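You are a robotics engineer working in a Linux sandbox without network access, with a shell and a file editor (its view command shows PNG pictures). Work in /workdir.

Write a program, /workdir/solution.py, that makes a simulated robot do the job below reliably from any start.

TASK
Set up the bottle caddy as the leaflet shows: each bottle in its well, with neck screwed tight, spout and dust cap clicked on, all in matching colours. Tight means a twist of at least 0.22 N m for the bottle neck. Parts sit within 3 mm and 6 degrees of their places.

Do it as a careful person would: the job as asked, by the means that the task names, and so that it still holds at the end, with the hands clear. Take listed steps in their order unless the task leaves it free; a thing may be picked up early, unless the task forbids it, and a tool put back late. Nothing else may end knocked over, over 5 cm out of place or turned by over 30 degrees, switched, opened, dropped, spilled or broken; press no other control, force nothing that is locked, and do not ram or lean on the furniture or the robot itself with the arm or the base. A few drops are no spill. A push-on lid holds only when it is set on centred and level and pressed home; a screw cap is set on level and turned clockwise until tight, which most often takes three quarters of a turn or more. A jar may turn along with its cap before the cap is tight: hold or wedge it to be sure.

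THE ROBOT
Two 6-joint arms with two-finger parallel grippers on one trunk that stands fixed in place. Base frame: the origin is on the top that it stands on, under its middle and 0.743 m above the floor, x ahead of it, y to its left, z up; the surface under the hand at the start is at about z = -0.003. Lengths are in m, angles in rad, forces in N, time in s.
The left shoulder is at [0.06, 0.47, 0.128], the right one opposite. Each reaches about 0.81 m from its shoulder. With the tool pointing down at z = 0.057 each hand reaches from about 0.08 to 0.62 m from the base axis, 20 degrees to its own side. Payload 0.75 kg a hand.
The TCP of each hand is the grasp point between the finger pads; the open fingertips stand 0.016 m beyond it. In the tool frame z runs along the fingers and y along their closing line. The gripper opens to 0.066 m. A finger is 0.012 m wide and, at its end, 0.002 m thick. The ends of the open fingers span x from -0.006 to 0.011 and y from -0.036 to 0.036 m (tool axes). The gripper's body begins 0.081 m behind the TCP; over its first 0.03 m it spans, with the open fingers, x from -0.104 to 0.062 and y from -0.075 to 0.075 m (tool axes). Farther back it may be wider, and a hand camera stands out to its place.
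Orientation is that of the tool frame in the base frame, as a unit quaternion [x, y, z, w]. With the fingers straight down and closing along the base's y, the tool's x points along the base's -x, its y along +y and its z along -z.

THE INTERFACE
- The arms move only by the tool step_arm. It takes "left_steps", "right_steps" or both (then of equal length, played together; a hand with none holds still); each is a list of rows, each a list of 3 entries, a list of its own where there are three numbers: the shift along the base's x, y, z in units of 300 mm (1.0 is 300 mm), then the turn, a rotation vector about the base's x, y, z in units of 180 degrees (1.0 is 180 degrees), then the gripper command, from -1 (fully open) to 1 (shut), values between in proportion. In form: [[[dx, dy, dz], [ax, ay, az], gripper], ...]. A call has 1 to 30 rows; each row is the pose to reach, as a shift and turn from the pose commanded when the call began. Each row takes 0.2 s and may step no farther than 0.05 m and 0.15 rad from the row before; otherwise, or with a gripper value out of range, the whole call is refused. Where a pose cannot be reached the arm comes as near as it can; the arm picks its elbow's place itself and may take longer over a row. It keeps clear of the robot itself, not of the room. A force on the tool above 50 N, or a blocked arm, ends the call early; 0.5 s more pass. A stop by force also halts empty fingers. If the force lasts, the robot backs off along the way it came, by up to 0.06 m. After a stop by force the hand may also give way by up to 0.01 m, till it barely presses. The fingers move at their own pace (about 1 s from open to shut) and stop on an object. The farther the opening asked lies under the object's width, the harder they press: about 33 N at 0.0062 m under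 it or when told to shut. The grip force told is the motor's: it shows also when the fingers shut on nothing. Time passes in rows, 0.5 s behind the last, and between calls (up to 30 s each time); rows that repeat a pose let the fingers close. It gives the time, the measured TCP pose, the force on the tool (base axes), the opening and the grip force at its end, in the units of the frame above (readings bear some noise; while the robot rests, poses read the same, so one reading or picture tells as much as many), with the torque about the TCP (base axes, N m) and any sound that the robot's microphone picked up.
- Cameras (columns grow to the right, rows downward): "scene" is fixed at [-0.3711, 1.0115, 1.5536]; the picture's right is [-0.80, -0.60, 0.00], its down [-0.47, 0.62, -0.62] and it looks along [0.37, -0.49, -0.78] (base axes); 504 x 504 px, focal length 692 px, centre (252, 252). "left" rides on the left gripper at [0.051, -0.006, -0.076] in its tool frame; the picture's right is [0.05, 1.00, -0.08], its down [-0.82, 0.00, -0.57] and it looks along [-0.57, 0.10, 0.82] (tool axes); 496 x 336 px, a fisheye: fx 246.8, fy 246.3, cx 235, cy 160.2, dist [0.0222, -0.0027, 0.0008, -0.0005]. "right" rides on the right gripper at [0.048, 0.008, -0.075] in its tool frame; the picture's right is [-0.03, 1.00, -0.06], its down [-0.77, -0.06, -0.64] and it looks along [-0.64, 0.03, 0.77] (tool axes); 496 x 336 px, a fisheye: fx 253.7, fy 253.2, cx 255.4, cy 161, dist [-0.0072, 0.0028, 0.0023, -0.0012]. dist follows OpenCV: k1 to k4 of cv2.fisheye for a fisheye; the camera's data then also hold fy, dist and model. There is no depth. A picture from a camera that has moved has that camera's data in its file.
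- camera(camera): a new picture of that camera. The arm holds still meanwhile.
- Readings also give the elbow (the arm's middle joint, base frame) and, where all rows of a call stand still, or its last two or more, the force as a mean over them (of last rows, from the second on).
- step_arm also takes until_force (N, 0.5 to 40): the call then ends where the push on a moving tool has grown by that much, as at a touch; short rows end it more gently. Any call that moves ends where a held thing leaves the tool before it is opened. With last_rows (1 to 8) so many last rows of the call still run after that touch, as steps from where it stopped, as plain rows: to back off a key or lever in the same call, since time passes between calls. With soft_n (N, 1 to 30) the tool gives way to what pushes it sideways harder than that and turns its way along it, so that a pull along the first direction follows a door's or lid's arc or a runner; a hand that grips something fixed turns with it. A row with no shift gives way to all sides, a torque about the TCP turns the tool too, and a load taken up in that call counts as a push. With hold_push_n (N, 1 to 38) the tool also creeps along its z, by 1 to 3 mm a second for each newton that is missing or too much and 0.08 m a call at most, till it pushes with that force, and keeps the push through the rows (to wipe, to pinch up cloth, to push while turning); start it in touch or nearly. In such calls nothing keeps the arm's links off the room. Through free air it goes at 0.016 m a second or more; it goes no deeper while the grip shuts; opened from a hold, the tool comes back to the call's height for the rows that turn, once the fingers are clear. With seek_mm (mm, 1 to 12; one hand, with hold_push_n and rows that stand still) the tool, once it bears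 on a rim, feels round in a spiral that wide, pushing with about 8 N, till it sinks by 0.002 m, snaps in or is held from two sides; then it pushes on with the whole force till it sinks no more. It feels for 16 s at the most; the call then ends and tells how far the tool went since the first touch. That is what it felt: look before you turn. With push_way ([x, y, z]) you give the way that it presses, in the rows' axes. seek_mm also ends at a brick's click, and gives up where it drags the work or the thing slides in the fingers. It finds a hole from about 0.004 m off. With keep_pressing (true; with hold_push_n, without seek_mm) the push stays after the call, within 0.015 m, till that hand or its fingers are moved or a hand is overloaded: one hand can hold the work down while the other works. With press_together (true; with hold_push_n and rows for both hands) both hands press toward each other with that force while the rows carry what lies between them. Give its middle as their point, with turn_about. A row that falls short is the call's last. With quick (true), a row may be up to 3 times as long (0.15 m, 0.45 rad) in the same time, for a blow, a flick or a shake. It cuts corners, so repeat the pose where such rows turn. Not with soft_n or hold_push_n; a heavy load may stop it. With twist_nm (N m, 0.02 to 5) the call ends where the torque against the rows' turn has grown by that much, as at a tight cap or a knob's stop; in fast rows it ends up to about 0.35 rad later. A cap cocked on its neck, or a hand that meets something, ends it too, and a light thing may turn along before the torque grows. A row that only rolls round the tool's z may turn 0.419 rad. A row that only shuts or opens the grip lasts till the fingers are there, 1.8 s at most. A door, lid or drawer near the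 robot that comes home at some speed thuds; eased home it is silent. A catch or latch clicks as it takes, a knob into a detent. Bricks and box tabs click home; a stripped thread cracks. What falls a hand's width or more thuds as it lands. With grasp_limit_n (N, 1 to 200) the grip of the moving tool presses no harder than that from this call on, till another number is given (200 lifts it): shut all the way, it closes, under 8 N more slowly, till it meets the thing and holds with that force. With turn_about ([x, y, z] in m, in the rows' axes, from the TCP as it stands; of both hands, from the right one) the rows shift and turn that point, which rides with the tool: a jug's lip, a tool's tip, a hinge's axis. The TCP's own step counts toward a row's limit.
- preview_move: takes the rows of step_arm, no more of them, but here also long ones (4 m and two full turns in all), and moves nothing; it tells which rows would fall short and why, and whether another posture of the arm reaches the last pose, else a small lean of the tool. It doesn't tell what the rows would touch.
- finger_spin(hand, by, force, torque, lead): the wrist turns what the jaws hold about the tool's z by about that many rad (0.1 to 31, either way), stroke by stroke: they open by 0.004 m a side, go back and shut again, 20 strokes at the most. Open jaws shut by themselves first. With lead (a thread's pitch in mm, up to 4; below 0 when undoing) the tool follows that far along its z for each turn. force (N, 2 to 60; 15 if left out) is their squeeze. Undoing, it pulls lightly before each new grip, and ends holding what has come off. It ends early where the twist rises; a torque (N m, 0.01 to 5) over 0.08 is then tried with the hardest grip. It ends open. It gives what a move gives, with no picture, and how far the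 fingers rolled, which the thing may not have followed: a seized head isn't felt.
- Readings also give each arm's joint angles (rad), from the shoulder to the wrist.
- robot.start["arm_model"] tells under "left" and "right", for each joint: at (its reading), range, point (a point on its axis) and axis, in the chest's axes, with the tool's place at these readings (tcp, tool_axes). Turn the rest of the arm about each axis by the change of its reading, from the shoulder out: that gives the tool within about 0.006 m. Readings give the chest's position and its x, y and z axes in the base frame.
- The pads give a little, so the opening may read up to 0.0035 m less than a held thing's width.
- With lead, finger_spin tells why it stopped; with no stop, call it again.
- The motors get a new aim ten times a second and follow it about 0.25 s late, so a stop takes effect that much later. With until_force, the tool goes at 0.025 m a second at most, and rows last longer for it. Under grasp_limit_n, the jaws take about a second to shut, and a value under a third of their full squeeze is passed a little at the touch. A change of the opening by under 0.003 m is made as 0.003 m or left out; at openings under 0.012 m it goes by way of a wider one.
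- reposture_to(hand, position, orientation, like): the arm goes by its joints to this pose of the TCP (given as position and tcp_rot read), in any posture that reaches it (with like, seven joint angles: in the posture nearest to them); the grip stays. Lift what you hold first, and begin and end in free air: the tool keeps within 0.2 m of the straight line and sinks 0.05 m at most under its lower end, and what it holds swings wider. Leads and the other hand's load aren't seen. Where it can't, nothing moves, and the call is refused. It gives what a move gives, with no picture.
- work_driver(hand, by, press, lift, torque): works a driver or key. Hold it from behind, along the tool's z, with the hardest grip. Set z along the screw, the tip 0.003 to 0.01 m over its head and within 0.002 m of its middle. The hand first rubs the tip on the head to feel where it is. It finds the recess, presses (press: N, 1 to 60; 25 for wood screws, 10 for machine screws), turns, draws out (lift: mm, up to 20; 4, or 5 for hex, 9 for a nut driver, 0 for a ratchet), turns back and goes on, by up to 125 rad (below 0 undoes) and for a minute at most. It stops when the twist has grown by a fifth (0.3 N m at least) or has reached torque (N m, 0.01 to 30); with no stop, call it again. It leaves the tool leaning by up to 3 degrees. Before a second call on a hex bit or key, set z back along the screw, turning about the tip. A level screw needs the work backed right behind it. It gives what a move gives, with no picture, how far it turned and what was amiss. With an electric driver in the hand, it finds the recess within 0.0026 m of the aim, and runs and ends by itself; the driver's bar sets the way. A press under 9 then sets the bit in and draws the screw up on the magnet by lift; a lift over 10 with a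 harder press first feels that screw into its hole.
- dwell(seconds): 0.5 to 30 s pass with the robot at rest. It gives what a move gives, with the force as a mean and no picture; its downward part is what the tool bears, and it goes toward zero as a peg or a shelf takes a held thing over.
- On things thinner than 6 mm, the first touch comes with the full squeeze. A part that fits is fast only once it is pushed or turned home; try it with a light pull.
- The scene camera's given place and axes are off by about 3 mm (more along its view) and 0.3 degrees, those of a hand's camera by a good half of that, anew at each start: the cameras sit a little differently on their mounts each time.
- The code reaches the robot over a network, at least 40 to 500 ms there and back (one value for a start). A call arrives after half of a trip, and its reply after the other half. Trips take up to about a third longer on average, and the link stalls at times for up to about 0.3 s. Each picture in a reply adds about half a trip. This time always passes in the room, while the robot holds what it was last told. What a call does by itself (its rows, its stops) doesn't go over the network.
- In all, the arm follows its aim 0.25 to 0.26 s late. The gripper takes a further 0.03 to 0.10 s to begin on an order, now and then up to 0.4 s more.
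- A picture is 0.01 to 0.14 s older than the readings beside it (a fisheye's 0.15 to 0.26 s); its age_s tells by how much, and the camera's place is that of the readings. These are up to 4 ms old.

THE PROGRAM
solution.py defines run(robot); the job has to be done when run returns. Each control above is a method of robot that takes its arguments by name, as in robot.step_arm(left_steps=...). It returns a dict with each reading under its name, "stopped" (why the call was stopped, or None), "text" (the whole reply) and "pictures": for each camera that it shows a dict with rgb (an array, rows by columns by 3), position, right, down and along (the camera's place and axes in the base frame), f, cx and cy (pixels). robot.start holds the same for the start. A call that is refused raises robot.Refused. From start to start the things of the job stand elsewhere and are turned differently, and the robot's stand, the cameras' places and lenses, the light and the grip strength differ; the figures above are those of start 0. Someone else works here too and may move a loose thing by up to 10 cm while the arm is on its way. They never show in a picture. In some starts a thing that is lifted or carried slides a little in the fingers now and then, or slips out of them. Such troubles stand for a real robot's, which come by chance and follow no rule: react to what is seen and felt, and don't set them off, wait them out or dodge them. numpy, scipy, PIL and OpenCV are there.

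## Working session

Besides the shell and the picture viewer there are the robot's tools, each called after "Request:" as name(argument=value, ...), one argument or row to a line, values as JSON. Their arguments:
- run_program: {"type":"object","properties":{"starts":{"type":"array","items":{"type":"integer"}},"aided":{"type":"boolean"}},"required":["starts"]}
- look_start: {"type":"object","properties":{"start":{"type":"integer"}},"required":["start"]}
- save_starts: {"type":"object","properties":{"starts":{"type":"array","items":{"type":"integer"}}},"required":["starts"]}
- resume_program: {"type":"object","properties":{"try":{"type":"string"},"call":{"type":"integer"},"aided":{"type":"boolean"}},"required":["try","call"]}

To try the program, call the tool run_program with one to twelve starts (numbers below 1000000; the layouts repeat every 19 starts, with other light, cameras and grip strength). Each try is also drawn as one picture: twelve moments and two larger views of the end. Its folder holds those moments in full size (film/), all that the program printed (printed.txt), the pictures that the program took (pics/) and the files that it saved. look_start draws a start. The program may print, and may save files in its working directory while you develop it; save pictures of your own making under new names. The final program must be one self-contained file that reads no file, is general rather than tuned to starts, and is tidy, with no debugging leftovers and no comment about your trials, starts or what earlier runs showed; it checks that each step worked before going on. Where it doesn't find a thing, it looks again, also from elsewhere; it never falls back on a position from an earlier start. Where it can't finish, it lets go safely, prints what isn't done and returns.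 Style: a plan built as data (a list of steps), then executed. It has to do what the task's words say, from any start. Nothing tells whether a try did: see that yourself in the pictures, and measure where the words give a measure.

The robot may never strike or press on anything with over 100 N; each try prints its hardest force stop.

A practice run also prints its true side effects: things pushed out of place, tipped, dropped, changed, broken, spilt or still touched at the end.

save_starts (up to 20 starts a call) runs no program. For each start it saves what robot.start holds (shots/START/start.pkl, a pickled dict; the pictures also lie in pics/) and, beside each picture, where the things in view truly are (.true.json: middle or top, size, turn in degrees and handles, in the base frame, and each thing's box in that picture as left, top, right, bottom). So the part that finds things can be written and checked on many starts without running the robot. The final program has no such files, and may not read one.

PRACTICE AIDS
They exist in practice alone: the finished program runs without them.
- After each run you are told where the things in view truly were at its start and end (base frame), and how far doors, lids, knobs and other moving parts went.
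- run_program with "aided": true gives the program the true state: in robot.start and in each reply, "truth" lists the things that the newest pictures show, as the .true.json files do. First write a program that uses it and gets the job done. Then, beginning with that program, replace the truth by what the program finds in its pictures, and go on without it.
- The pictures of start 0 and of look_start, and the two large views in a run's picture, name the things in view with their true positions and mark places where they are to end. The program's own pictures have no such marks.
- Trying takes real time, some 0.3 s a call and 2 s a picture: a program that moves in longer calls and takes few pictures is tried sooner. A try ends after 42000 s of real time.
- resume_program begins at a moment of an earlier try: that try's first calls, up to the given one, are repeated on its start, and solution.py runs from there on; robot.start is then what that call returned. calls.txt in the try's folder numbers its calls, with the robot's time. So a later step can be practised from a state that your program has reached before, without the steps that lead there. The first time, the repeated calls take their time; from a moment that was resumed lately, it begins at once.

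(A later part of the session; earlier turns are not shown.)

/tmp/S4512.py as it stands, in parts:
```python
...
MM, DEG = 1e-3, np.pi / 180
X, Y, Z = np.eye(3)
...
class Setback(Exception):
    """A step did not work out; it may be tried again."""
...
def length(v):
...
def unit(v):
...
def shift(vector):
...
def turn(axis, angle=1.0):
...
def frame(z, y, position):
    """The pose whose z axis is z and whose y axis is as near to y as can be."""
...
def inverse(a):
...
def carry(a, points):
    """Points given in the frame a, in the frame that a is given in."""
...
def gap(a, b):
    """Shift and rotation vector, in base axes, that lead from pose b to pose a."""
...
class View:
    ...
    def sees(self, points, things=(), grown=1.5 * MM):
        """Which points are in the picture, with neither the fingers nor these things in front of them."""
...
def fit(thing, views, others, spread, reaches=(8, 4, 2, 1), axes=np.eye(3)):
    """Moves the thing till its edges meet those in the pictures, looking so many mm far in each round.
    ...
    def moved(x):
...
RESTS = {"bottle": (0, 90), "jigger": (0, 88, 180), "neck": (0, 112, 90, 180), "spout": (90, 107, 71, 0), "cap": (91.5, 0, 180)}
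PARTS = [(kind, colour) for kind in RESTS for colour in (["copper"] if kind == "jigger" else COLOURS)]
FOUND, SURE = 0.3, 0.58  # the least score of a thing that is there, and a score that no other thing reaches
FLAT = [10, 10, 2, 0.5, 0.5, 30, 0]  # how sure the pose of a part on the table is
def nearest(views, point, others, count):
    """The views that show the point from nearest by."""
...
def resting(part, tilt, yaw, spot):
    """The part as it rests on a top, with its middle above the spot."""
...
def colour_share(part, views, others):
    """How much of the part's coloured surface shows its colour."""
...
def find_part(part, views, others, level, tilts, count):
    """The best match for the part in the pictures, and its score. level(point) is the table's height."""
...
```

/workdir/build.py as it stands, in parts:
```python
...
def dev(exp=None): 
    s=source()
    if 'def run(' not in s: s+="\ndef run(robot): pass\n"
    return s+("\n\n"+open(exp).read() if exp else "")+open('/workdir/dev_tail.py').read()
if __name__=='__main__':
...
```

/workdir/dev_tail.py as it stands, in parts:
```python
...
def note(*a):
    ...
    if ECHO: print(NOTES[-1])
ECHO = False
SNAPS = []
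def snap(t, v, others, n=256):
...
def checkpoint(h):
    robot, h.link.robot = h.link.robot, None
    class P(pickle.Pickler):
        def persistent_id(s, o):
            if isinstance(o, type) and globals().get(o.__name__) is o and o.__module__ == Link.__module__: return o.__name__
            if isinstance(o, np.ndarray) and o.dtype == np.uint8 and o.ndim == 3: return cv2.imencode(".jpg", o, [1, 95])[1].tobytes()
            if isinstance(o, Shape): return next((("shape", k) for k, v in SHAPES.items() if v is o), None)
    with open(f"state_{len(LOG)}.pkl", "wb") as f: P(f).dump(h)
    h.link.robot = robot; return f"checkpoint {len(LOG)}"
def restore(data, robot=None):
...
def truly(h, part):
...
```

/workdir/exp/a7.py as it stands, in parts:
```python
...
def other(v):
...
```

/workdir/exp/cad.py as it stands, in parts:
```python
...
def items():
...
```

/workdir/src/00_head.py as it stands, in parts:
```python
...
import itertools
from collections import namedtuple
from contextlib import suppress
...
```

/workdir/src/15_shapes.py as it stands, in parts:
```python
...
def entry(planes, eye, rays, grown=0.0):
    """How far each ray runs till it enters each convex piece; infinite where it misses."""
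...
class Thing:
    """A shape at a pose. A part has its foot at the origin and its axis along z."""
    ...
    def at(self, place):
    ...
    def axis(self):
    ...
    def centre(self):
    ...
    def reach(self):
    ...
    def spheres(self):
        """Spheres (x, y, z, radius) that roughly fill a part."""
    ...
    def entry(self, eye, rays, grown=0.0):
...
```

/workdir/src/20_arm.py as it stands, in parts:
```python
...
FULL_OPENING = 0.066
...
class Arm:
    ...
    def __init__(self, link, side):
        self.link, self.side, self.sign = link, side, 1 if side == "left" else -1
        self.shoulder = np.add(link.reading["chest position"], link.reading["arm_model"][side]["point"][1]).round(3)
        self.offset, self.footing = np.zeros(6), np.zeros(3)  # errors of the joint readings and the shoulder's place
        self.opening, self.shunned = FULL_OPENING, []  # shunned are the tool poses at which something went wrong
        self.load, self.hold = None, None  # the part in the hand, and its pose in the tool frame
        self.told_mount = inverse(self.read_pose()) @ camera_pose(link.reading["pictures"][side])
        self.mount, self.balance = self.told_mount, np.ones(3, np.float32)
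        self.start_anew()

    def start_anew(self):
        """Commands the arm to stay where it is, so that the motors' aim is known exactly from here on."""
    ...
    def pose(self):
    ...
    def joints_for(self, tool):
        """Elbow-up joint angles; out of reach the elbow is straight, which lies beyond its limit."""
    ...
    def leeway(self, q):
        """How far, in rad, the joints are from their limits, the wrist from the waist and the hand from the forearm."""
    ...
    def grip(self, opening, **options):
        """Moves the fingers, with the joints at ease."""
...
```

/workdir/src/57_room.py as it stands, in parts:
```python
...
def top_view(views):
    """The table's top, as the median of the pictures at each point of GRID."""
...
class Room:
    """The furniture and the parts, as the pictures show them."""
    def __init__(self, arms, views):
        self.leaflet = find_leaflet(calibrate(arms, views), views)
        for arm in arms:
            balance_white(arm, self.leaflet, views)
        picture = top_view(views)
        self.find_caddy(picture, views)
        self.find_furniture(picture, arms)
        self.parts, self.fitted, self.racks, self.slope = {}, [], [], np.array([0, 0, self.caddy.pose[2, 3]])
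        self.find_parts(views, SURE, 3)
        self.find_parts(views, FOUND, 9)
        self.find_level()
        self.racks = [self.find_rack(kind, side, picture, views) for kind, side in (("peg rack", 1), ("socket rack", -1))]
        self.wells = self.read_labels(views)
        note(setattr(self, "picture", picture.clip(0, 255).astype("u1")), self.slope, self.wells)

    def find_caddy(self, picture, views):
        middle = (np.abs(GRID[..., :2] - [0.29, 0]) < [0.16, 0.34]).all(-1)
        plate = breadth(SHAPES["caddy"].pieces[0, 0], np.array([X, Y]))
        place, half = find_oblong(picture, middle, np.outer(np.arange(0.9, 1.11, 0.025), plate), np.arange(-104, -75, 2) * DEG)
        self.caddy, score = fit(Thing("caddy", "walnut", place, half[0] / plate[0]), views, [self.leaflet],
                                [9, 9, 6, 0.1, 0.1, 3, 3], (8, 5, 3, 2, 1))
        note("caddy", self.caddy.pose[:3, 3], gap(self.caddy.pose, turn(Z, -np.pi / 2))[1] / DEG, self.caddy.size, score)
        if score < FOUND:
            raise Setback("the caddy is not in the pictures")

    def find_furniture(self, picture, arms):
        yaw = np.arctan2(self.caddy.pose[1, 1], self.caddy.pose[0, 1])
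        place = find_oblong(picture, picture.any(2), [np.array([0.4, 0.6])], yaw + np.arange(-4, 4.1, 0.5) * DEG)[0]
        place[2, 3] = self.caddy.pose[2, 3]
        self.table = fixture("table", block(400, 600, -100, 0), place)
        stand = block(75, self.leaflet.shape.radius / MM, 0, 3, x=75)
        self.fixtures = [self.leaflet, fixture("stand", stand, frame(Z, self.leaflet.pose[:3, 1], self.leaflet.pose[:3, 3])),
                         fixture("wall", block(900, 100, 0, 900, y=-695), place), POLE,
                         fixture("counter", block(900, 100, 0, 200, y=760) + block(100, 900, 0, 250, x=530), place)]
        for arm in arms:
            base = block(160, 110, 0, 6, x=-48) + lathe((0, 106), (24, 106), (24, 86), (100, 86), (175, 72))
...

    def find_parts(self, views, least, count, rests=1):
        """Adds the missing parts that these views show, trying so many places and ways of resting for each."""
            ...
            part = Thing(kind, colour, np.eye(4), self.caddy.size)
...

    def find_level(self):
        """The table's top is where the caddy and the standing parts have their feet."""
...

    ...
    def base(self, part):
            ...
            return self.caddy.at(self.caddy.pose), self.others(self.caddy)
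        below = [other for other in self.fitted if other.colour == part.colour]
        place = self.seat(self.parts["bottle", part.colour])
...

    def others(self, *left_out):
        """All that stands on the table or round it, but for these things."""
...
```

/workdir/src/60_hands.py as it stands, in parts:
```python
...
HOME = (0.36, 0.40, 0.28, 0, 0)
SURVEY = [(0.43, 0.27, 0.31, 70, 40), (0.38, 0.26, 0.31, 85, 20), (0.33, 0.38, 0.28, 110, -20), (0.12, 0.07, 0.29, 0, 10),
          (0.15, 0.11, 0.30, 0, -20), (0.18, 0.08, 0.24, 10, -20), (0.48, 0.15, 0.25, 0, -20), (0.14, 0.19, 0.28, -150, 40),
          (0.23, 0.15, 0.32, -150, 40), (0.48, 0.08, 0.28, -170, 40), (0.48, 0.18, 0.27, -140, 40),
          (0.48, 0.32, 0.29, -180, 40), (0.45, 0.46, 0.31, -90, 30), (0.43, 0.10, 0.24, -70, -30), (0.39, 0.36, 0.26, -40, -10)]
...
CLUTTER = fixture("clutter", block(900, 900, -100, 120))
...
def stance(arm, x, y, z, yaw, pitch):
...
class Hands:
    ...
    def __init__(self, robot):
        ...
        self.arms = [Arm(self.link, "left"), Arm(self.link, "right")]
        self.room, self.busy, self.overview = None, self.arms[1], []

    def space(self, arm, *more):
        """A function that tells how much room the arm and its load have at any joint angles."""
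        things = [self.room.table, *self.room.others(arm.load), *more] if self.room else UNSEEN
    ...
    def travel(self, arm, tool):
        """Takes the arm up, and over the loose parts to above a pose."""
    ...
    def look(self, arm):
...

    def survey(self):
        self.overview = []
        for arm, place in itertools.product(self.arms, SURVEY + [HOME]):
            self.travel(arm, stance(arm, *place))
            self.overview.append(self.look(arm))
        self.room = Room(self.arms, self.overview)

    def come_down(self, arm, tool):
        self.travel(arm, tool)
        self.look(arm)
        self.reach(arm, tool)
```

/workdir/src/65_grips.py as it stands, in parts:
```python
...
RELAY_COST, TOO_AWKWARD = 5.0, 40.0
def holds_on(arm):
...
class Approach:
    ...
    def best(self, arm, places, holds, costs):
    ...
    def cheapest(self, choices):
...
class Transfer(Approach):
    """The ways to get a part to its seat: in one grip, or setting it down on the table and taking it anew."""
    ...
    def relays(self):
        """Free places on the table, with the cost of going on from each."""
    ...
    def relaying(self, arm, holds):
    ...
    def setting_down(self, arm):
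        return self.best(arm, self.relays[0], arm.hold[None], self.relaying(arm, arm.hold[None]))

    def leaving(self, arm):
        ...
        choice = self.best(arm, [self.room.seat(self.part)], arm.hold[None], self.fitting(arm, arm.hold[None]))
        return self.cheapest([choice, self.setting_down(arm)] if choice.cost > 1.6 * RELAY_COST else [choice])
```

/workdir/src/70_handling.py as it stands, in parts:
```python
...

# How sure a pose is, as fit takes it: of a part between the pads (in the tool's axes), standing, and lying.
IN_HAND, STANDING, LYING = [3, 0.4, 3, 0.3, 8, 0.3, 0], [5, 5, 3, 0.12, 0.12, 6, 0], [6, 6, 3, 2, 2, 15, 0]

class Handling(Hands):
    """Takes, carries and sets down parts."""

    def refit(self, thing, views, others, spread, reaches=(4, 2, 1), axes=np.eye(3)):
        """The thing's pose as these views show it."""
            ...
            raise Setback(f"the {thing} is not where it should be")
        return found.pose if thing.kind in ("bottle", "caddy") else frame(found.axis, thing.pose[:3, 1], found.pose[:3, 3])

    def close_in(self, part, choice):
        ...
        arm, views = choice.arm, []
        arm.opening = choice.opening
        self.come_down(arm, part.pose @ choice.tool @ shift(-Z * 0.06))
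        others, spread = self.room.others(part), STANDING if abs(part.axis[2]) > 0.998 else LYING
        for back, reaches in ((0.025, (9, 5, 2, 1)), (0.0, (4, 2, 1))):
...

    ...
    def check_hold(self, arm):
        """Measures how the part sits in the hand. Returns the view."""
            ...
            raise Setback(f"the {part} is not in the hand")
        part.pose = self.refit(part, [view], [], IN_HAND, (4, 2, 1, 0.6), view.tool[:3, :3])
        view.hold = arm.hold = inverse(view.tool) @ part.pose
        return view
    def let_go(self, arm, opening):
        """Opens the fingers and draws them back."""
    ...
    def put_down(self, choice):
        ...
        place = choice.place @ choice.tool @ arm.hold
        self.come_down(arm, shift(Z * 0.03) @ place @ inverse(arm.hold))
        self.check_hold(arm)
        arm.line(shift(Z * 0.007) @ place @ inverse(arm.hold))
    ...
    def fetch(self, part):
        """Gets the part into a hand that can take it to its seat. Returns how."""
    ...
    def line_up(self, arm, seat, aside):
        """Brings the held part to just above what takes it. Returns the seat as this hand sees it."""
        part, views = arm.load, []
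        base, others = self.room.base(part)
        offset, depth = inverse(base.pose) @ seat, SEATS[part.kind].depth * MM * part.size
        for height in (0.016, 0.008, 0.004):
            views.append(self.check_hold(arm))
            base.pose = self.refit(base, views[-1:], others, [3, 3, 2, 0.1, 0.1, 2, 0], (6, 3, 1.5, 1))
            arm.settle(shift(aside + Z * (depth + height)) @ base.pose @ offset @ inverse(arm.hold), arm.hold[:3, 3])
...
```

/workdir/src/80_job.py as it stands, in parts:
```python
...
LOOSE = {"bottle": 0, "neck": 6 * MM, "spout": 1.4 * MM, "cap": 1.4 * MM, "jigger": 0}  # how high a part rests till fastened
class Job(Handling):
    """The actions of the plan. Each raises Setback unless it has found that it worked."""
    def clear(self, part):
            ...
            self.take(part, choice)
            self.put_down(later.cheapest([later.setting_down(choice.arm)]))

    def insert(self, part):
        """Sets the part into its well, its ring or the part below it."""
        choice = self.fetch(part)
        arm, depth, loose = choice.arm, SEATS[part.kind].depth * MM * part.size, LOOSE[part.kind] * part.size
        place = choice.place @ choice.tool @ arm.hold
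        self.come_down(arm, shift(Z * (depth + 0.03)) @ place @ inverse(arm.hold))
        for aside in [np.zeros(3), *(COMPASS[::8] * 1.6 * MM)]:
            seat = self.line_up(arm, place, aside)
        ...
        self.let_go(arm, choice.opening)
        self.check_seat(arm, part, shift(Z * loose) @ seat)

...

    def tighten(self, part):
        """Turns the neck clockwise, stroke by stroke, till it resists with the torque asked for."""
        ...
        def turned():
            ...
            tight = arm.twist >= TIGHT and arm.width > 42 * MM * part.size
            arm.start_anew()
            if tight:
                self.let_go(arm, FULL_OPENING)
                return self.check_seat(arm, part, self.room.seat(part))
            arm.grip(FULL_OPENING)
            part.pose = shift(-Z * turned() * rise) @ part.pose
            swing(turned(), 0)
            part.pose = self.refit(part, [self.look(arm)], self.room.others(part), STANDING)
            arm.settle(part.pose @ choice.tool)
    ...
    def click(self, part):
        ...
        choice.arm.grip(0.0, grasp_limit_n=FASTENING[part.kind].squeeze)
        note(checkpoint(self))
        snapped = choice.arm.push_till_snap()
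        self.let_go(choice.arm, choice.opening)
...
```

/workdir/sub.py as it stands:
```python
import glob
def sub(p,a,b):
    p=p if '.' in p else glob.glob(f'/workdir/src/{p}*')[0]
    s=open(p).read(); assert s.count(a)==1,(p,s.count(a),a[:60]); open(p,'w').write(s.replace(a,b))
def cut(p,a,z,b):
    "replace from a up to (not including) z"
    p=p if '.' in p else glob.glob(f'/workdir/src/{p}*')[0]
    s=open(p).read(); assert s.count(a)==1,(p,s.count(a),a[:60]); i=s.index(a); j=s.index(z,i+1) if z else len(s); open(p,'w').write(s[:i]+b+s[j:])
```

```bash
cd /workdir && cat > /tmp/ed.py <<'E'
from sub import *
sub('20','''        self.shoulder = np.add(link.reading["chest position"], link.reading["arm_model"][side]["point"][1]).round(3)''','''        self.shoulder = np.add(link.reading["chest position"], link.reading["arm_model"][side]["point"][1]).round(3)''')
sub('20','''np.ones(3, np.float32)
        self.start_anew()
''','''np.ones(3, np.float32)
        self.meant = self.aim = self.joints  # where the arm is to be, and what the motors were told for that
        self.lead, self.trim = np.zeros((2, 6))  # what the aim holds against friction, and against errors seen
''')
sub('60','''self.arms[1], []
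''','''self.arms[1], []
        for arm in self.arms:
            arm.start_anew()
''')
sub('60','self.room, self.busy, self.overview = None, self.arms[1], []','self.room, self.busy = None, self.arms[1]')
cut('60','    def survey',None,'''    def survey(self):
        """Looks over the whole table, and makes or renews the model of it."""
        views = []
        for arm, place in itertools.product(self.arms, SURVEY + [HOME]):
            arm.opening = arm.opening if arm.load else FULL_OPENING
            self.travel(arm, stance(arm, *place))
            views.append(self.look(arm))
        note(setattr(self, "overview", views))
        if self.room:
            self.room.renew(views)
        else:
            self.room = Room(self.arms, views)

    def look_round(self, point, others):
        """Views of a point from up to three sides."""
        sides = turn(Z, np.arange(0, 360, 20) * DEG)[:, None] @ turn(Y, np.array([160, 180, 200, 225]) * DEG)
        tools, options, views = shift(point) @ sides.reshape(-1, 4, 4) @ shift([0.035, 0, -0.18]), [], []
        for arm in (arm for arm in self.arms if not arm.load):
            arm.opening, q = FULL_OPENING, arm.joints_for(tools)
            for tool in tools[(arm.leeway(q) > 0.03) & (self.space(arm, CLUTTER)(q) > 0.02)]:
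                eye = carry(tool, arm.mount[:3, 3])
                hidden = any(thing.entry(eye, unit(point - eye)[None]).min() < length(point - eye) - 0.02 for thing in others)
                options.append((arm, tool, eye, hidden))

        def worth(arm, _, eye, hidden):
            return min([0.14] + [length(eye - view.eye) for view in views]) - 0.03 * (arm is not self.busy) - hidden

        for _ in range(min(3, len(options))):
            arm, tool, *_ = max(options, key=lambda option: worth(*option))
            self.travel(arm, tool)
            views.append(self.look(arm))
        return views

    def locate(self, part):
        """Looks for the part round where it was last known to be. Returns the views."""
        over_caddy = self.room.caddy.entry(part.centre, -Z[None]).min() < np.inf
        point = np.append(part.centre[:2], min(part.centre[2], self.room.seat(part)[2, 3] if over_caddy else 0.03))
        views = self.look_round(point, self.room.others(part))
        self.room.relocate(part, views)
        return views

    def come_down(self, arm, tool):
        """Takes the arm to a pose, after making sure from above that nothing has been moved."""
        self.travel(arm, tool)
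        for part in self.room.missing(self.look(arm)):
            before = part.centre
            self.locate(part)
            if part in self.room.lost or length(part.centre - before) > 8 * MM:
                raise Setback(f"the {part} has been moved")
            self.travel(arm, tool)
        self.reach(arm, tool)
''')
sub('70','''        arm.opening = choice.opening
        self.come_down(arm, part.pose @ choice.tool @ shift(-Z * 0.06))
''','''        arm.opening = FULL_OPENING
        self.come_over(arm, part.pose @ choice.tool @ shift(-Z * 0.06))
        arm.opening = choice.opening
        self.reach(arm, part.pose @ choice.tool @ shift(-Z * 0.06))
''')
sub('70','''        self.come_down(arm, shift(Z * 0.03) @ place @ inverse(arm.hold))
''','''        self.come_over(arm, shift(Z * 0.03) @ place @ inverse(arm.hold))
        self.reach(arm, shift(Z * 0.03) @ place @ inverse(arm.hold))
''')
sub('80','''        self.come_down(arm, shift(Z * (depth + 0.03)) @ place @ inverse(arm.hold))
''','''        self.come_over(arm, shift(Z * (depth + 0.03)) @ place @ inverse(arm.hold))
        self.reach(arm, shift(Z * (depth + 0.03)) @ place @ inverse(arm.hold))
''')
sub('60','''    def come_down(self, arm, tool):
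        """Takes the arm to a pose, after making sure from above that nothing has been moved."""''','''    def come_over(self, arm, tool):
        """Takes the arm to above a pose, and makes sure from there that nothing has been moved."""''')
sub('60','''            self.travel(arm, tool)
        self.reach(arm, tool)
''','''            self.travel(arm, tool)
''')
# ---- room
cut('57','        self.find_caddy(picture, views)','        self.find_level()','''        self.caddy = self.find_caddy(picture, views, 14)
        self.find_furniture(picture, arms)
        self.parts = {key: Thing(*key, shift(0.3 * X), self.caddy.size) for key in PARTS}
        self.lost, self.fitted = list(self.parts.values()), []  # the parts not found, and those that are on their seats
        self.racks, self.slope = [], np.array([0, 0, self.caddy.pose[2, 3]])
        self.find_lost(views)
''')
sub('57','def find_caddy(self, picture, views):','def find_caddy(self, picture, views, askew):')
sub('57','np.arange(-104, -75, 2) * DEG','(np.arange(-askew, askew + 1, 2) - 90) * DEG')
cut('57','        self.caddy, score = fit(','    def find_furniture','''        caddy, score = fit(Thing("caddy", "walnut", place, half[0] / plate[0]), views, [self.leaflet],
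                           [9, 9, 6, 0.1, 0.1, 3, 3], (8, 5, 3, 2, 1))
        note("caddy", caddy.pose[:3, 3], gap(caddy.pose, turn(Z, -np.pi / 2))[1] / DEG, caddy.size, score)
        if score < FOUND:
            raise Setback("the caddy is not in the pictures")
        return caddy

''')
cut('57','    def find_parts','    def find_level','''    def find_lost(self, views):
        """Looks for the lost parts: first for the plain cases, then at more places, then in any way of resting."""
        for least, count, rests in ((SURE, 3, 1), (0.45, 9, 1), (FOUND, 6, None)):
            for part in list(self.lost):
                found, score = find_part(part, views, self.others(), self.level, RESTS[part.kind][:rests], count)
                note("found", part, score, found and found.centre, found and found.axis)
                if score > least:
                    part.pose = found.pose
                    self.lost.remove(part)

    def confirm(self, guess, views, others):
        """A part as the views show it near this guess, and the score of that."""
        close = nearest(views, guess.centre, others, 5)
        found, score = fit(guess, close, others, [8, 8, 8, 6, 6, 15, 0], (10, 5, 2, 1))
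        return found, score * colour_share(found, close, others)

    def relocate(self, part, views):
        """Finds the part where it was, on its seat or anywhere on the table, or else counts it as lost."""
        others = self.others(part)
        tries = [self.confirm(guess, views, others) for guess in (part, part.at(self.seat(part)))]
        if max(score for _, score in tries) < SURE:
            tries.append(find_part(part, views, others, self.level, RESTS[part.kind], 3))
        found, score = max(tries, key=lambda pair: pair[1])
        note("relocate", part, [round(float(s), 2) for _, s in tries], part.centre, found.centre, found.axis, [snap(found, v, others) for v in views[:3]])
        self.lost = [other for other in self.lost if other is not part]
        if score > FOUND:
            part.pose = found.pose
        else:
            self.lost.append(part)

    def renew(self, views):
        """Finds the caddy and the loose parts anew."""
        caddy, score = fit(self.caddy, views, self.others(self.caddy), FLAT)
        self.caddy.pose = (caddy if score > FOUND else self.find_caddy(top_view(views), views, 44)).pose
        for part in self.fitted:
            part.pose = self.seat(part)
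        self.lost += [part for part in self.loose() if self.confirm(part, views, self.others(part))[1] < FOUND]
        self.find_lost(views)

    def missing(self, view):
        """The loose parts that this view should show plainly, and doesn't."""
        near = [part for part in self.loose() if part is not view.load and length(part.centre - view.eye) < 0.25 + 4 * part.reach]
        return [part for part in near if view.sees(part.spheres()[:, :3], self.others(part)).all()
                and colour_share(part, [view], self.others(part)) < 0.4 and self.confirm(part, [view], self.others(part))[1] < 0.12]

''')
cut('57','    def others(',None,'''    def loose(self):
        return [part for part in self.parts.values() if part not in self.fitted + self.lost]

    def others(self, *left_out):
        """All that is known to stand on the table or round it, but for these things."""
        return [t for t in [self.caddy, *self.fixtures, *self.racks, *self.parts.values()] if t not in [*left_out, *self.lost]]
''')
sub('57','if other.colour == part.colour]','if other.colour == part.colour and other is not part]')
# ---- handling
sub('70','''        part.pose = self.refit(part, [view], [], IN_HAND, (4, 2, 1, 0.6), view.tool[:3, :3])
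''','''        axes, pivot = view.tool[:3, :3], view.tool @ shift(Z * 8 * MM)
        found, score = fit(part, [view], [], IN_HAND, (4, 2, 1, 0.6), axes)
        for angle in np.array([0, -25, 25]) * DEG if score < 0.4 else ():
            slid, better = fit(part.at(pivot @ turn(Y, angle) @ inverse(pivot) @ part.pose), [view], [], SLID, (9, 5, 2, 1, 0.6), axes)
            if better > score + 0.1:
                found, score = slid, better
        note("    hold", part, round(score, 2), ((found.centre - part.centre) @ axes / MM).round(1), (gap(found.pose, part.pose)[1] @ axes / DEG).round(1), snap(found, view, []))
        if score > FOUND / 2:
            part.pose = same_turn(part, found)
''')
sub('70','''        return found.pose if thing.kind in ("bottle", "caddy") else frame(found.axis, thing.pose[:3, 1], found.pose[:3, 3])
''','''        return same_turn(thing, found)
''')
cut('70','# How sure a pose','class Handling','''# How sure a part's pose is, as fit takes it: between the pads (in the tool's axes), and at rest.
IN_HAND, SLID = [3, 0.4, 3, 0.3, 8, 0.3, 0], [9, 0.4, 9, 0.3, 20, 0.3, 0]
STANDING, LYING = [5, 5, 3, 0.12, 0.12, 6, 0], [6, 6, 3, 2, 2, 15, 0]


def same_turn(thing, found):
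    """The pose found, but a round thing keeps its turn about its axis."""
    return found.pose if thing.kind in ("bottle", "caddy") else frame(found.axis, thing.pose[:3, 1], found.pose[:3, 3])


''')
sub('70','''        for height in (0.016, 0.008, 0.004):
            views.append(self.check_hold(arm))
            base.pose = self.refit(base, views[-1:], others, [3, 3, 2, 0.1, 0.1, 2, 0], (6, 3, 1.5, 1))''','''        for height, reaches in ((0.016, (9, 5, 2, 1)), (0.008, (4, 2, 1)), (0.004, (3, 1.5, 1))):
            base.pose = self.refit(base, [self.check_hold(arm)], others, [4, 4, 2, 0.1, 0.1, 2, 0], reaches)''')
sub('70','part, views = arm.load, []','part = arm.load')
# ---- job
sub('80','''        choice = self.fetch(part)
''','''        if part in self.room.fitted:
            return
        choice = self.fetch(part)
''')
cut('80','        self.check_seat(arm, part, shift(Z * loose) @ seat)','    def tighten','''        part.pose = shift(Z * loose) @ seat
        self.check_seat(part, [self.look(arm)], loose)

    def check_seat(self, part, views, loose):
        """Makes sure that the part sits centred and level on what takes it, no higher than it may."""
        self.room.fitted = [other for other in self.room.fitted if other is not part]
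        base, others = self.room.base(part)
        seat = self.refit(base, views, others, [4, 4, 2, 0.1, 0.1, 2, 0], (6, 3, 1)) @ inverse(base.pose) @ self.room.seat(part)
        part.pose = self.refit(part, views, self.room.others(part), [3, 3, 5, 2, 2, 3, 0], (6, 3, 1))
        miss = part.centre - part.at(seat).centre
        note("    seated", (miss / MM).round(1), np.arccos(part.axis[2].clip(-1, 1)) / DEG, truly(self, part))
        if length(miss[:2]) > 4.5 * MM or abs(miss[2] - loose / 2) > loose / 2 + 4.5 * MM or part.axis[2] < np.cos(9 * DEG):
            raise Setback(f"the {part} does not sit right")
        part.pose = pose(self.room.seat(part)[:3, :3], part.centre - Z * part.height / 2)
        self.room.fitted.append(part)

''')
sub('80','''                return self.check_seat(arm, part, self.room.seat(part))
            arm.grip(FULL_OPENING)
            part.pose = shift(-Z * turned() * rise) @ part.pose
''','''                return self.check_seat(part, [self.look(arm)], 0)
            arm.grip(FULL_OPENING)
''')
sub('80','''            arm.start_anew()
''','''            part.pose = shift(-Z * turned() * rise) @ part.pose
            arm.start_anew()
''')
sub('80','''        note(checkpoint(self))
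''','')
open('src/80_job.py','a').write('''        part.pose = shift(-Z * LOOSE[part.kind]) @ part.pose

    def free_hands(self):
        """Sets down what a hand holds, and opens it."""
        for arm in self.arms:
            for _ in range(3):
                if holds_on(arm):
                    with suppress(Setback):
                        self.put_down(Transfer(self.room, self.arms, arm.load).setting_down(arm))
            if not holds_on(arm) and arm.opening == 0:
                with suppress(Setback):
                    self.let_go(arm, min(FULL_OPENING, arm.width + 0.014))

    def recover(self, part):
        """After a setback: frees the hands, and sees where the part is and whether it is on its seat."""
        self.busy.shunned = self.busy.shunned[-3:] + [self.busy.pose]
        self.free_hands()
        self.room.fitted = [other for other in self.room.fitted if other is not part]
        views = self.locate(part)
        if part not in self.room.lost and length(gap(part.pose, self.room.seat(part))[0]) < 0.025:
            self.check_seat(part, views, LOOSE[part.kind] * part.size)

    def withdraw(self):
        self.free_hands()
        self.travel(self.busy, stance(self.busy, *HOME))
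''')
open('src/90_plan.py','w').write('''# ---------------------------------------------------------------- the plan

Step = namedtuple("Step", "stage action kind colour")
LEAFLET = {"bottle": ["insert"], "neck": ["insert", "tighten"], "spout": ["insert", "click"],
           "cap": ["insert", "click"], "jigger": ["insert"]}
PLAN = [Step(0, "clear", kind, colour) for kind, colour in PARTS if kind != "bottle"] + [
    Step(stage, action, kind, colour) for stage, (wanted, actions) in enumerate(LEAFLET.items(), 1)
    for kind, colour in PARTS if kind == wanted for action in actions]
ATTEMPTS = 6


def execute(job, plan):
    """Works through the plan and returns the steps not done. After a setback a part waits till its stage's end."""
    todo, undone, setbacks = list(plan), [], Counter()
    while todo:
        step = todo[0]
        part = job.room.parts[step.kind, step.colour]
        note("STEP", step.action, part, checkpoint(job) if step.stage else "")
        try:
            if part in job.room.lost:
                job.survey()
            if part in job.room.lost:
                raise Setback(f"the {part} is nowhere to be seen")
            getattr(job, step.action)(part)
            todo.remove(step)
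        except Setback as setback:
            print(f"{step.action} {part}: {setback}")
            note("SETBACK", step.action, part, setback)
            setbacks[step.stage, part] += 1
            with suppress(Setback):
                job.recover(part)
            own = [s for s in plan if s._replace(action=step.action) == step]
            todo = [s for s in todo if s not in own]
            if setbacks[step.stage, part] < (ATTEMPTS if step.stage else 2):
                todo = sorted(todo + own, key=lambda s: s.stage)
            elif step.stage:
                undone += own[own.index(step):] + [s for s in todo if s.colour == step.colour]
                todo = [s for s in todo if s not in undone]
    return undone


def run(robot):
    job, undone = Job(robot), [step for step in PLAN if step.stage]
    try:
        job.survey()
        undone = execute(job, PLAN)
        job.withdraw()
    except Setback as setback:
        print(setback)
    print("Not done: " + ", ".join(f"{s.action} {s.colour} {s.kind}" for s in undone) if undone else "The caddy is set up.")
''')
sub('00','import namedtuple','import Counter, namedtuple')
sub('65','''        return self.best(arm, self.relays[0], arm.hold[None], self.relaying(arm, arm.hold[None]))
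''','''        return self.cheapest([self.best(arm, self.relays[0], arm.hold[None], self.relaying(arm, arm.hold[None]))])
''')
sub('65','''        return self.cheapest([choice, self.setting_down(arm)] if choice.cost > 1.6 * RELAY_COST else [choice])''','''        if choice.cost < 1.6 * RELAY_COST:
            return choice
        return self.cheapest([choice, self.best(arm, self.relays[0], arm.hold[None], self.relaying(arm, arm.hold[None]))])''')
sub('80','later.cheapest([later.setting_down(choice.arm)])','later.setting_down(choice.arm)')
sub('/workdir/dev_tail.py','''    robot, h.link.robot = h.link.robot, None
''','''    if DRY: return
    robot, h.link.robot = h.link.robot, None
''')
sub('/workdir/dev_tail.py','h.link.robot = robot; return f"checkpoint','h.link.robot = robot; h.overview = None; return f"checkpoint')
sub('/workdir/dev_tail.py','ECHO = False','ECHO = DRY = False')
E
PYTHONPATH=. python3 /tmp/ed.py; cat exp/det.py; ls runs | tr '\n' ' '; df -h /workdir | tail -1
```

```text
from dv import *
S.ECHO=False
for n in map(int,sys.argv[1:]):
    link,arms,V,P=cached(f'007_start{n}'); S.ECHO=False; S.calibrate=lambda *a:P; t=time.time(); S.NOTES.clear(); R=Room(arms,V); pickle.dump((arms,V,R),open(f'/tmp/r{n}.pkl','wb'))
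    print(n,round(time.time()-t),S.NOTES[0][4:],round(R.caddy.size,3),' '.join(x.split()[4][1:4] for x in S.NOTES if 'found' in x),''.join(c[0] for c in R.wells))
002_start3 003_start3 004_start0 004_start3 004_start9 005_start3 006_start3 007_start0 007_start1 007_start2 007_start3 007_start4 007_start5 007_start6 007_start7 007_start8 007_start9 008_start0 008_start10 008_start11 008_start4 009_start0 010_start0 011_start0 012_start0 012_start10 012_start4 013_start0 013_start10 013_start4 014_start4 015_start4 016_start4 017_start4 018_start4 019_start4 020_start4 021_start4 022_start4 023_start4 024_start0 024_start10 024_start4 /dev/vda        252G  2.7G   79G   4% /
```

```bash
cd /workdir && wc -l src/*.py dev_tail.py dv.py && cat src/00_head.py src/10_geom.py src/15_shapes.py
```

```text
    26 src/00_head.py
    82 src/10_geom.py
   182 src/15_shapes.py
   267 src/20_arm.py
    92 src/30_view.py
    94 src/40_calib.py
    86 src/45_sight.py
   104 src/55_parts.py
   221 src/57_room.py
   111 src/60_hands.py
   145 src/65_grips.py
   110 src/70_handling.py
   127 src/80_job.py
    50 src/90_plan.py
    63 dev_tail.py
    96 dv.py
  1856 total
"""Sets up the bottle caddy: bottles, necks, spouts, dust caps and the jigger, in the leaflet's order.

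The hand cameras first survey the table. Those pictures calibrate the arms and give a model of the
furniture and the parts. Each step of PLAN is then planned in that model, guided by close-up
pictures, and checked before the next one begins.
"""
import itertools
from collections import Counter, namedtuple
from contextlib import suppress
from functools import cached_property

import cv2
import numpy as np
from scipy.optimize import linear_sum_assignment
from scipy.sparse import coo_matrix
from scipy.sparse.csgraph import connected_components, dijkstra
from scipy.spatial import ConvexHull
from scipy.spatial.transform import Rotation

MM, DEG = 1e-3, np.pi / 180
X, Y, Z = np.eye(3)
COLOURS = ("green", "orange", "red", "yellow")


class Setback(Exception):
    """A step did not work out; it may be tried again."""
# ---------------------------------------------------------------- geometry
# A pose is a 4 x 4 matrix; most functions also take stacks of them.

def length(v):
    return np.linalg.norm(v, axis=-1)


def unit(v):
    v = np.asarray(v, float)
    return v / (length(v)[..., None] + 1e-12)


def dot(a, b):
    return np.sum(a * b, axis=-1)


def heading(angle):
    return np.stack([np.cos(angle), np.sin(angle), np.zeros(np.shape(angle))], -1)


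def pose(rotation, position):
    shape = np.broadcast_shapes(np.shape(rotation)[:-2], np.shape(position)[:-1])
    out = np.zeros(shape + (4, 4))
    out[..., :3, :3], out[..., :3, 3], out[..., 3, 3] = rotation, position, 1
    return out


def shift(vector):
    return pose(np.eye(3), np.asarray(vector, float))


def turn(axis, angle=1.0):
    vector = np.asarray(axis, float) * np.asarray(angle, float)[..., None]
    matrix = Rotation.from_rotvec(vector.reshape(-1, 3)).as_matrix()
    return pose(matrix.reshape(vector.shape + (3,)), np.zeros(3))


def frame(z, y, position):
    """The pose whose z axis is z and whose y axis is as near to y as can be."""
    z, y = np.broadcast_arrays(unit(z), y)
    x = unit(np.cross(y, z))
    return pose(np.stack([x, np.cross(z, x), z], -1), position)


def inverse(a):
    back = np.swapaxes(a[..., :3, :3], -1, -2)
    return pose(back, -(back @ a[..., :3, 3:])[..., 0])


def carry(a, points):
    """Points given in the frame a, in the frame that a is given in."""
    return points @ np.swapaxes(a[..., :3, :3], -1, -2) + (a[..., None, :3, 3] if np.ndim(points) > 1 else a[..., :3, 3])


def nudged(a, step):
    """The pose a, shifted and turned along its own axes by a 6-vector."""
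    return a @ shift(step[..., :3]) @ turn(step[..., 3:])


def gap(a, b):
    """Shift and rotation vector, in base axes, that lead from pose b to pose a."""
    spin = a[..., :3, :3] @ np.swapaxes(b[..., :3, :3], -1, -2)
    return a[..., :3, 3] - b[..., :3, 3], Rotation.from_matrix(spin).as_rotvec()


def between(a, b, count):
    """Poses along the straight way from a to b, both included."""
    move, spin = gap(b, a)
    share = np.linspace(0, 1, count)
    return pose(turn(spin, share)[:, :3, :3] @ a[:3, :3], a[:3, 3] + share[:, None] * move)


def solve(residuals, start, spread, scales, noise):
    """Robust Gauss-Newton. Each unknown has a prior of 0 +- spread; residuals gives one row a measurement."""
    x = np.array(start, float)
    for scale in scales:
        miss = residuals(x)
        weight = 1 / (1 + dot(miss, miss) / scale ** 2)[:, None] / noise
        slope = np.stack([((residuals(x + d) - miss) * weight).ravel() / 1e-6 for d in np.eye(len(x)) * 1e-6], 1)
        normal = slope.T @ slope + np.diag(1 / np.square(spread))
        x -= np.linalg.solve(normal, slope.T @ (miss * weight).ravel() + x / np.square(spread))
    return x
# ---------------------------------------------------------------- shapes
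# A shape is a set of convex pieces, in mm at the nominal size. A piece runs between two level sections;
# a section is a rounded rectangle: x, y, z of its middle, the straight half sides a, b and the radius r.

COMPASS = heading(np.arange(24) * 15 * DEG)
FINE_COMPASS, MID_COMPASS = heading((np.arange(73) + [[0], [0.5]]) * 5 * DEG)


def section(z, r=0, a=0, b=0, x=0, y=0):
    return [x, y, z, a, b, r]


def lathe(*profile, x=0):
    """The pieces of a round thing, from pairs of height and radius."""
    return [[section(*low, x=x), section(*high, x=x)] for low, high in zip(profile, profile[1:]) if high[0] > low[0]]


def block(a, b, low, high, r=0, x=0, y=0):
    return [[section(z, r, a - r, b - r, x, y) for z in (low, high)]]


def breadth(sections, ways):
    """How far each section stands out along each level direction."""
    return sections[..., :2] @ ways[:, :2].T + sections[..., 3:5] @ np.abs(ways[:, :2]).T + sections[..., 5:]


def rim(sections, ways):
    """The point of each section that stands out farthest along its direction."""
    return sections[..., :3] + sections[..., 3:] * np.sign(ways) + sections[..., 5:] * ways


def spaced(corners, step):
    """Evenly spaced points along a line through the corners, each with the line's direction."""
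    run = np.append(0, np.cumsum(length(np.diff(corners, axis=0))))
    count = max(1, round(run[-1] / step))
    marks = (np.arange(count)[:, None] + [0.5, 0.4, 0.6]) * run[-1] / count
    points = np.stack([np.interp(marks, run, column) for column in np.transpose(corners)], -1)
    return np.hstack([points[:, 0], unit(points[:, 2] - points[:, 1])])


def entry(planes, eye, rays, grown=0.0):
    """How far each ray runs till it enters each convex piece; infinite where it misses."""
    height, rate = planes[..., :3] @ eye + planes[..., 3] - grown, planes[..., :3] @ rays.T + 1e-12
    reach = -height[..., None] / rate
    near, far = np.where(rate < 0, reach, 0).max(1), np.where(rate > 0, reach, np.inf).min(1)
    return np.where(near < far, near, np.inf)


class Shape:
    """Coloured and plain pieces, and the creases that show besides their outlines."""

    def __init__(self, coloured=(), plain=(), creases=(), step=3.0):
        self.pieces, self.step = np.array([*coloured, *plain], float) * MM, step * MM
        self.coloured = np.arange(len(self.pieces)) < len(coloured)
        low, high = self.pieces[:, 0], self.pieces[:, 1]
        flare = (breadth(high, COMPASS) - breadth(low, COMPASS)) / (high - low)[:, 2:3]
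        walls = np.dstack([COMPASS - flare[..., None] * Z, flare * low[:, 2:3] - breadth(low, COMPASS)])
        ends = [[[0, 0, -1, bottom], [0, 0, 1, -top]] for bottom, top in self.pieces[:, :, 2]]
        self.planes = np.hstack([walls / length(walls[..., :3])[..., None], ends])
        sections = np.unique(self.pieces.reshape(-1, 6), axis=0)
        rings = [spaced(rim(ring, MID_COMPASS), self.step) for ring in [*sections, *np.multiply(creases, MM)]]
        self.rings, self.creases = np.vstack(rings), sum(len(ring) for ring in rings[len(sections):])
        self.slant = 1 / np.hypot(1, np.abs(flare).max(1))
        self.points = np.vstack([rim(ring, MID_COMPASS[4::9]) for ring in sections])
        self.height, self.radius = sections[:, 2].max(), breadth(sections, COMPASS).max()

    def distance(self, points):
        low, high, z = self.pieces[:, 0], self.pieces[:, 1], points[:, 2:]
        level = low + (high - low) * np.clip((z - low[:, 2]) / (high - low)[:, 2], 0, 1)[..., None]
        out = np.abs(points[:, None, :2] - level[..., :2]) - level[..., 3:5]
        aside = (length(out.clip(0)) + out.max(-1).clip(None, 0) - level[..., 5]) * self.slant
        over = np.maximum(low[:, 2] - z, z - high[:, 2])
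        return (np.hypot(aside.clip(0), over.clip(0)) + np.maximum(aside, over).clip(None, 0)).min(1)

    def edges(self, eye):
        """Points and directions on all lines that may be edges as seen from the eye; the creases come last."""
        low, high = self.pieces[:, 0], self.pieces[:, 1]
        level = low + (high - low) * (eye[2] - low[:, 2:3]) / (high - low)[:, 2:3]
        piece, k = np.nonzero(np.diff(breadth(level, FINE_COMPASS) > FINE_COMPASS @ eye))
        return np.vstack([spaced(ends, self.step) for ends in rim(self.pieces[piece], MID_COMPASS[k, None])] + [self.rings])


WELLS, RING, WELL_FLOOR, WELL_RIM = -150 + 78 * np.arange(4), 156, 18.2, 42.3  # along the caddy, and heights
PEGS = (-79.5, -26.5, 26.5, 79.5)
LABELS = [piece for side in (-23.85, 23.85)
          for piece in block(0.1, 21.15, 9, 79.7, x=side) + block(21.15, 0.1, 9, 79.7, y=side)]
SHAPES = {
    "bottle": Shape(LABELS, block(23.85, 23.85, 0, 86.8) + [[section(86.8, 0, 23.85, 23.85), section(93, 0, 19.5, 19.5)]]
                    + lathe((93, 18.9), (106.4, 18.9)), [section(106.4, 17.65)], 4),
    "neck": Shape(lathe((0, 23.9), (16.4, 24), (16.4, 23.2), (35, 11.5), (46.3, 11.2)), [], [section(46.3, 8.3)]),
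    "spout": Shape(lathe((0, 7), (1.2, 7.95), (11.6, 7.95), (11.6, 11.8), (23.3, 11.8)), lathe((23.3, 4.1), (54, 2.45)), step=2),
    "cap": Shape(lathe((0, 7.95), (32.4, 7.9), (33.8, 6.6)), step=2),
    "jigger": Shape(lathe((0, 17.9), (34, 7.4), (86, 20.8)), [], [section(86, 20.4)]),
    "caddy": Shape([], block(195, 44.5, 2.2, 16.2, 9) + [[section(16.2, 9, 186, 35.5), section(WELL_FLOOR, 7.5, 186, 35.5)]]
                   + [block(33, 33, WELL_FLOOR, WELL_RIM, x=x)[0] for x in WELLS] + lathe((WELL_FLOOR, 22.6), (29, 22.6), x=RING),
                   [section(WELL_RIM, 0, 33, 33, x) for x in WELLS] + [section(29, r, x=RING) for r in (19.1, 22.6)], 6),
    **{kind: Shape([], block(104, 24.6, 0, 13.5, 6) + [lathe((13.5, r), (top, r), x=x)[0] for x in PEGS],
                   [section(top, 0.7 * r, x=x) for x in PEGS] + [section(13.5, 6, 98, 18.6)], 7)
       for kind, r, top in (("peg rack", 2.6, 28), ("socket rack", 12.3, 21))},
}

# How high each part's foot ends over the caddy's floor, and how deep it then sits in or on what takes it, in mm.
Seat = namedtuple("Seat", "height depth")
SEATS = {"bottle": Seat(0, 24.3), "neck": Seat(95, 11.4), "spout": Seat(129, 12.3), "cap": Seat(152.3, 30.7), "jigger": Seat(0, 11)}


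def stacked(*kinds):
    """These parts, fitted together, as one shape."""
    pieces = np.vstack([SHAPES[kind].pieces / MM + section(SEATS[kind].height) for kind in kinds])
    coloured = np.concatenate([SHAPES[kind].coloured for kind in kinds])
    mouth = [section(SEATS["neck"].height + 46.3, 8.3)] if kinds[-1] == "neck" else []
    return Shape(pieces[coloured], pieces[~coloured], mouth)


BASES = {"neck": SHAPES["bottle"], "spout": stacked("bottle", "neck"), "cap": stacked("bottle", "neck", "spout")}


class Thing:
    """A shape at a pose. A part has its foot at the origin and its axis along z."""

    def __init__(self, kind, colour, place, size=1.0, shape=None):
        self.kind, self.colour, self.pose, self.size, self.shape = kind, colour, place, size, shape or SHAPES[kind]

    def __str__(self):
        return f"{self.colour} {self.kind}"

    def at(self, place):
        return Thing(self.kind, self.colour, place, self.size, self.shape)

    def local(self, points):
        return carry(inverse(self.pose), points) / self.size

    def world(self, points):
        return carry(self.pose, points * self.size)

    @property
    def height(self):
        return self.shape.height * self.size

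    @property
    def axis(self):
        return self.pose[:3, 2]

    @property
    def centre(self):
        return self.pose[:3, 3] + self.axis * self.height / 2

    @property
    def reach(self):
        return np.hypot(self.shape.radius * self.size, self.height / 2)

    @property
    def bottom(self):
        return self.world(self.shape.rings[:, :3])[:, 2].min()

    def spheres(self):
        """Spheres (x, y, z, radius) that roughly fill a part."""
        radius = min(self.shape.radius, self.shape.height / 2)
        heights = np.linspace(0.7 * radius, self.shape.height - radius, 4)
        return np.column_stack([self.world(np.outer(heights, Z)), np.full(4, radius * self.size)])

    def entry(self, eye, rays, grown=0.0):
        return entry(self.shape.planes, self.local(eye), rays @ self.pose[:3, :3], grown) * self.size


def clearances(points, radii, things, far=0.04):
    """The least gap between each set of spheres and each thing; big spheres keep a margin of their own."""
    count, radii = points.shape[-2], np.broadcast_to(1.15 * radii, points.shape[:-1]).ravel()
    flat, gaps = points.reshape(-1, 3), np.full((len(things), len(radii) // count), far)
    least, most = np.ascontiguousarray([flat.T - radii - far, flat.T + radii + far])
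    for thing, own in zip(things, gaps):
        corners = thing.world(thing.shape.points)
        near = np.flatnonzero(least[2] < corners[:, 2].max())
        for k in (1, 0):
            near = near[(least[k, near] < corners[:, k].max()) & (most[k, near] > corners[:, k].min())]
        if len(near):
            np.minimum.at(own, near // count, thing.shape.distance(thing.local(flat[near])) * thing.size - radii[near])
    return gaps.T.reshape(points.shape[:-2] + (len(things),))


def clearance(points, radii, things, far=0.04):
    return clearances(points, radii, things, far).min(-1)
```

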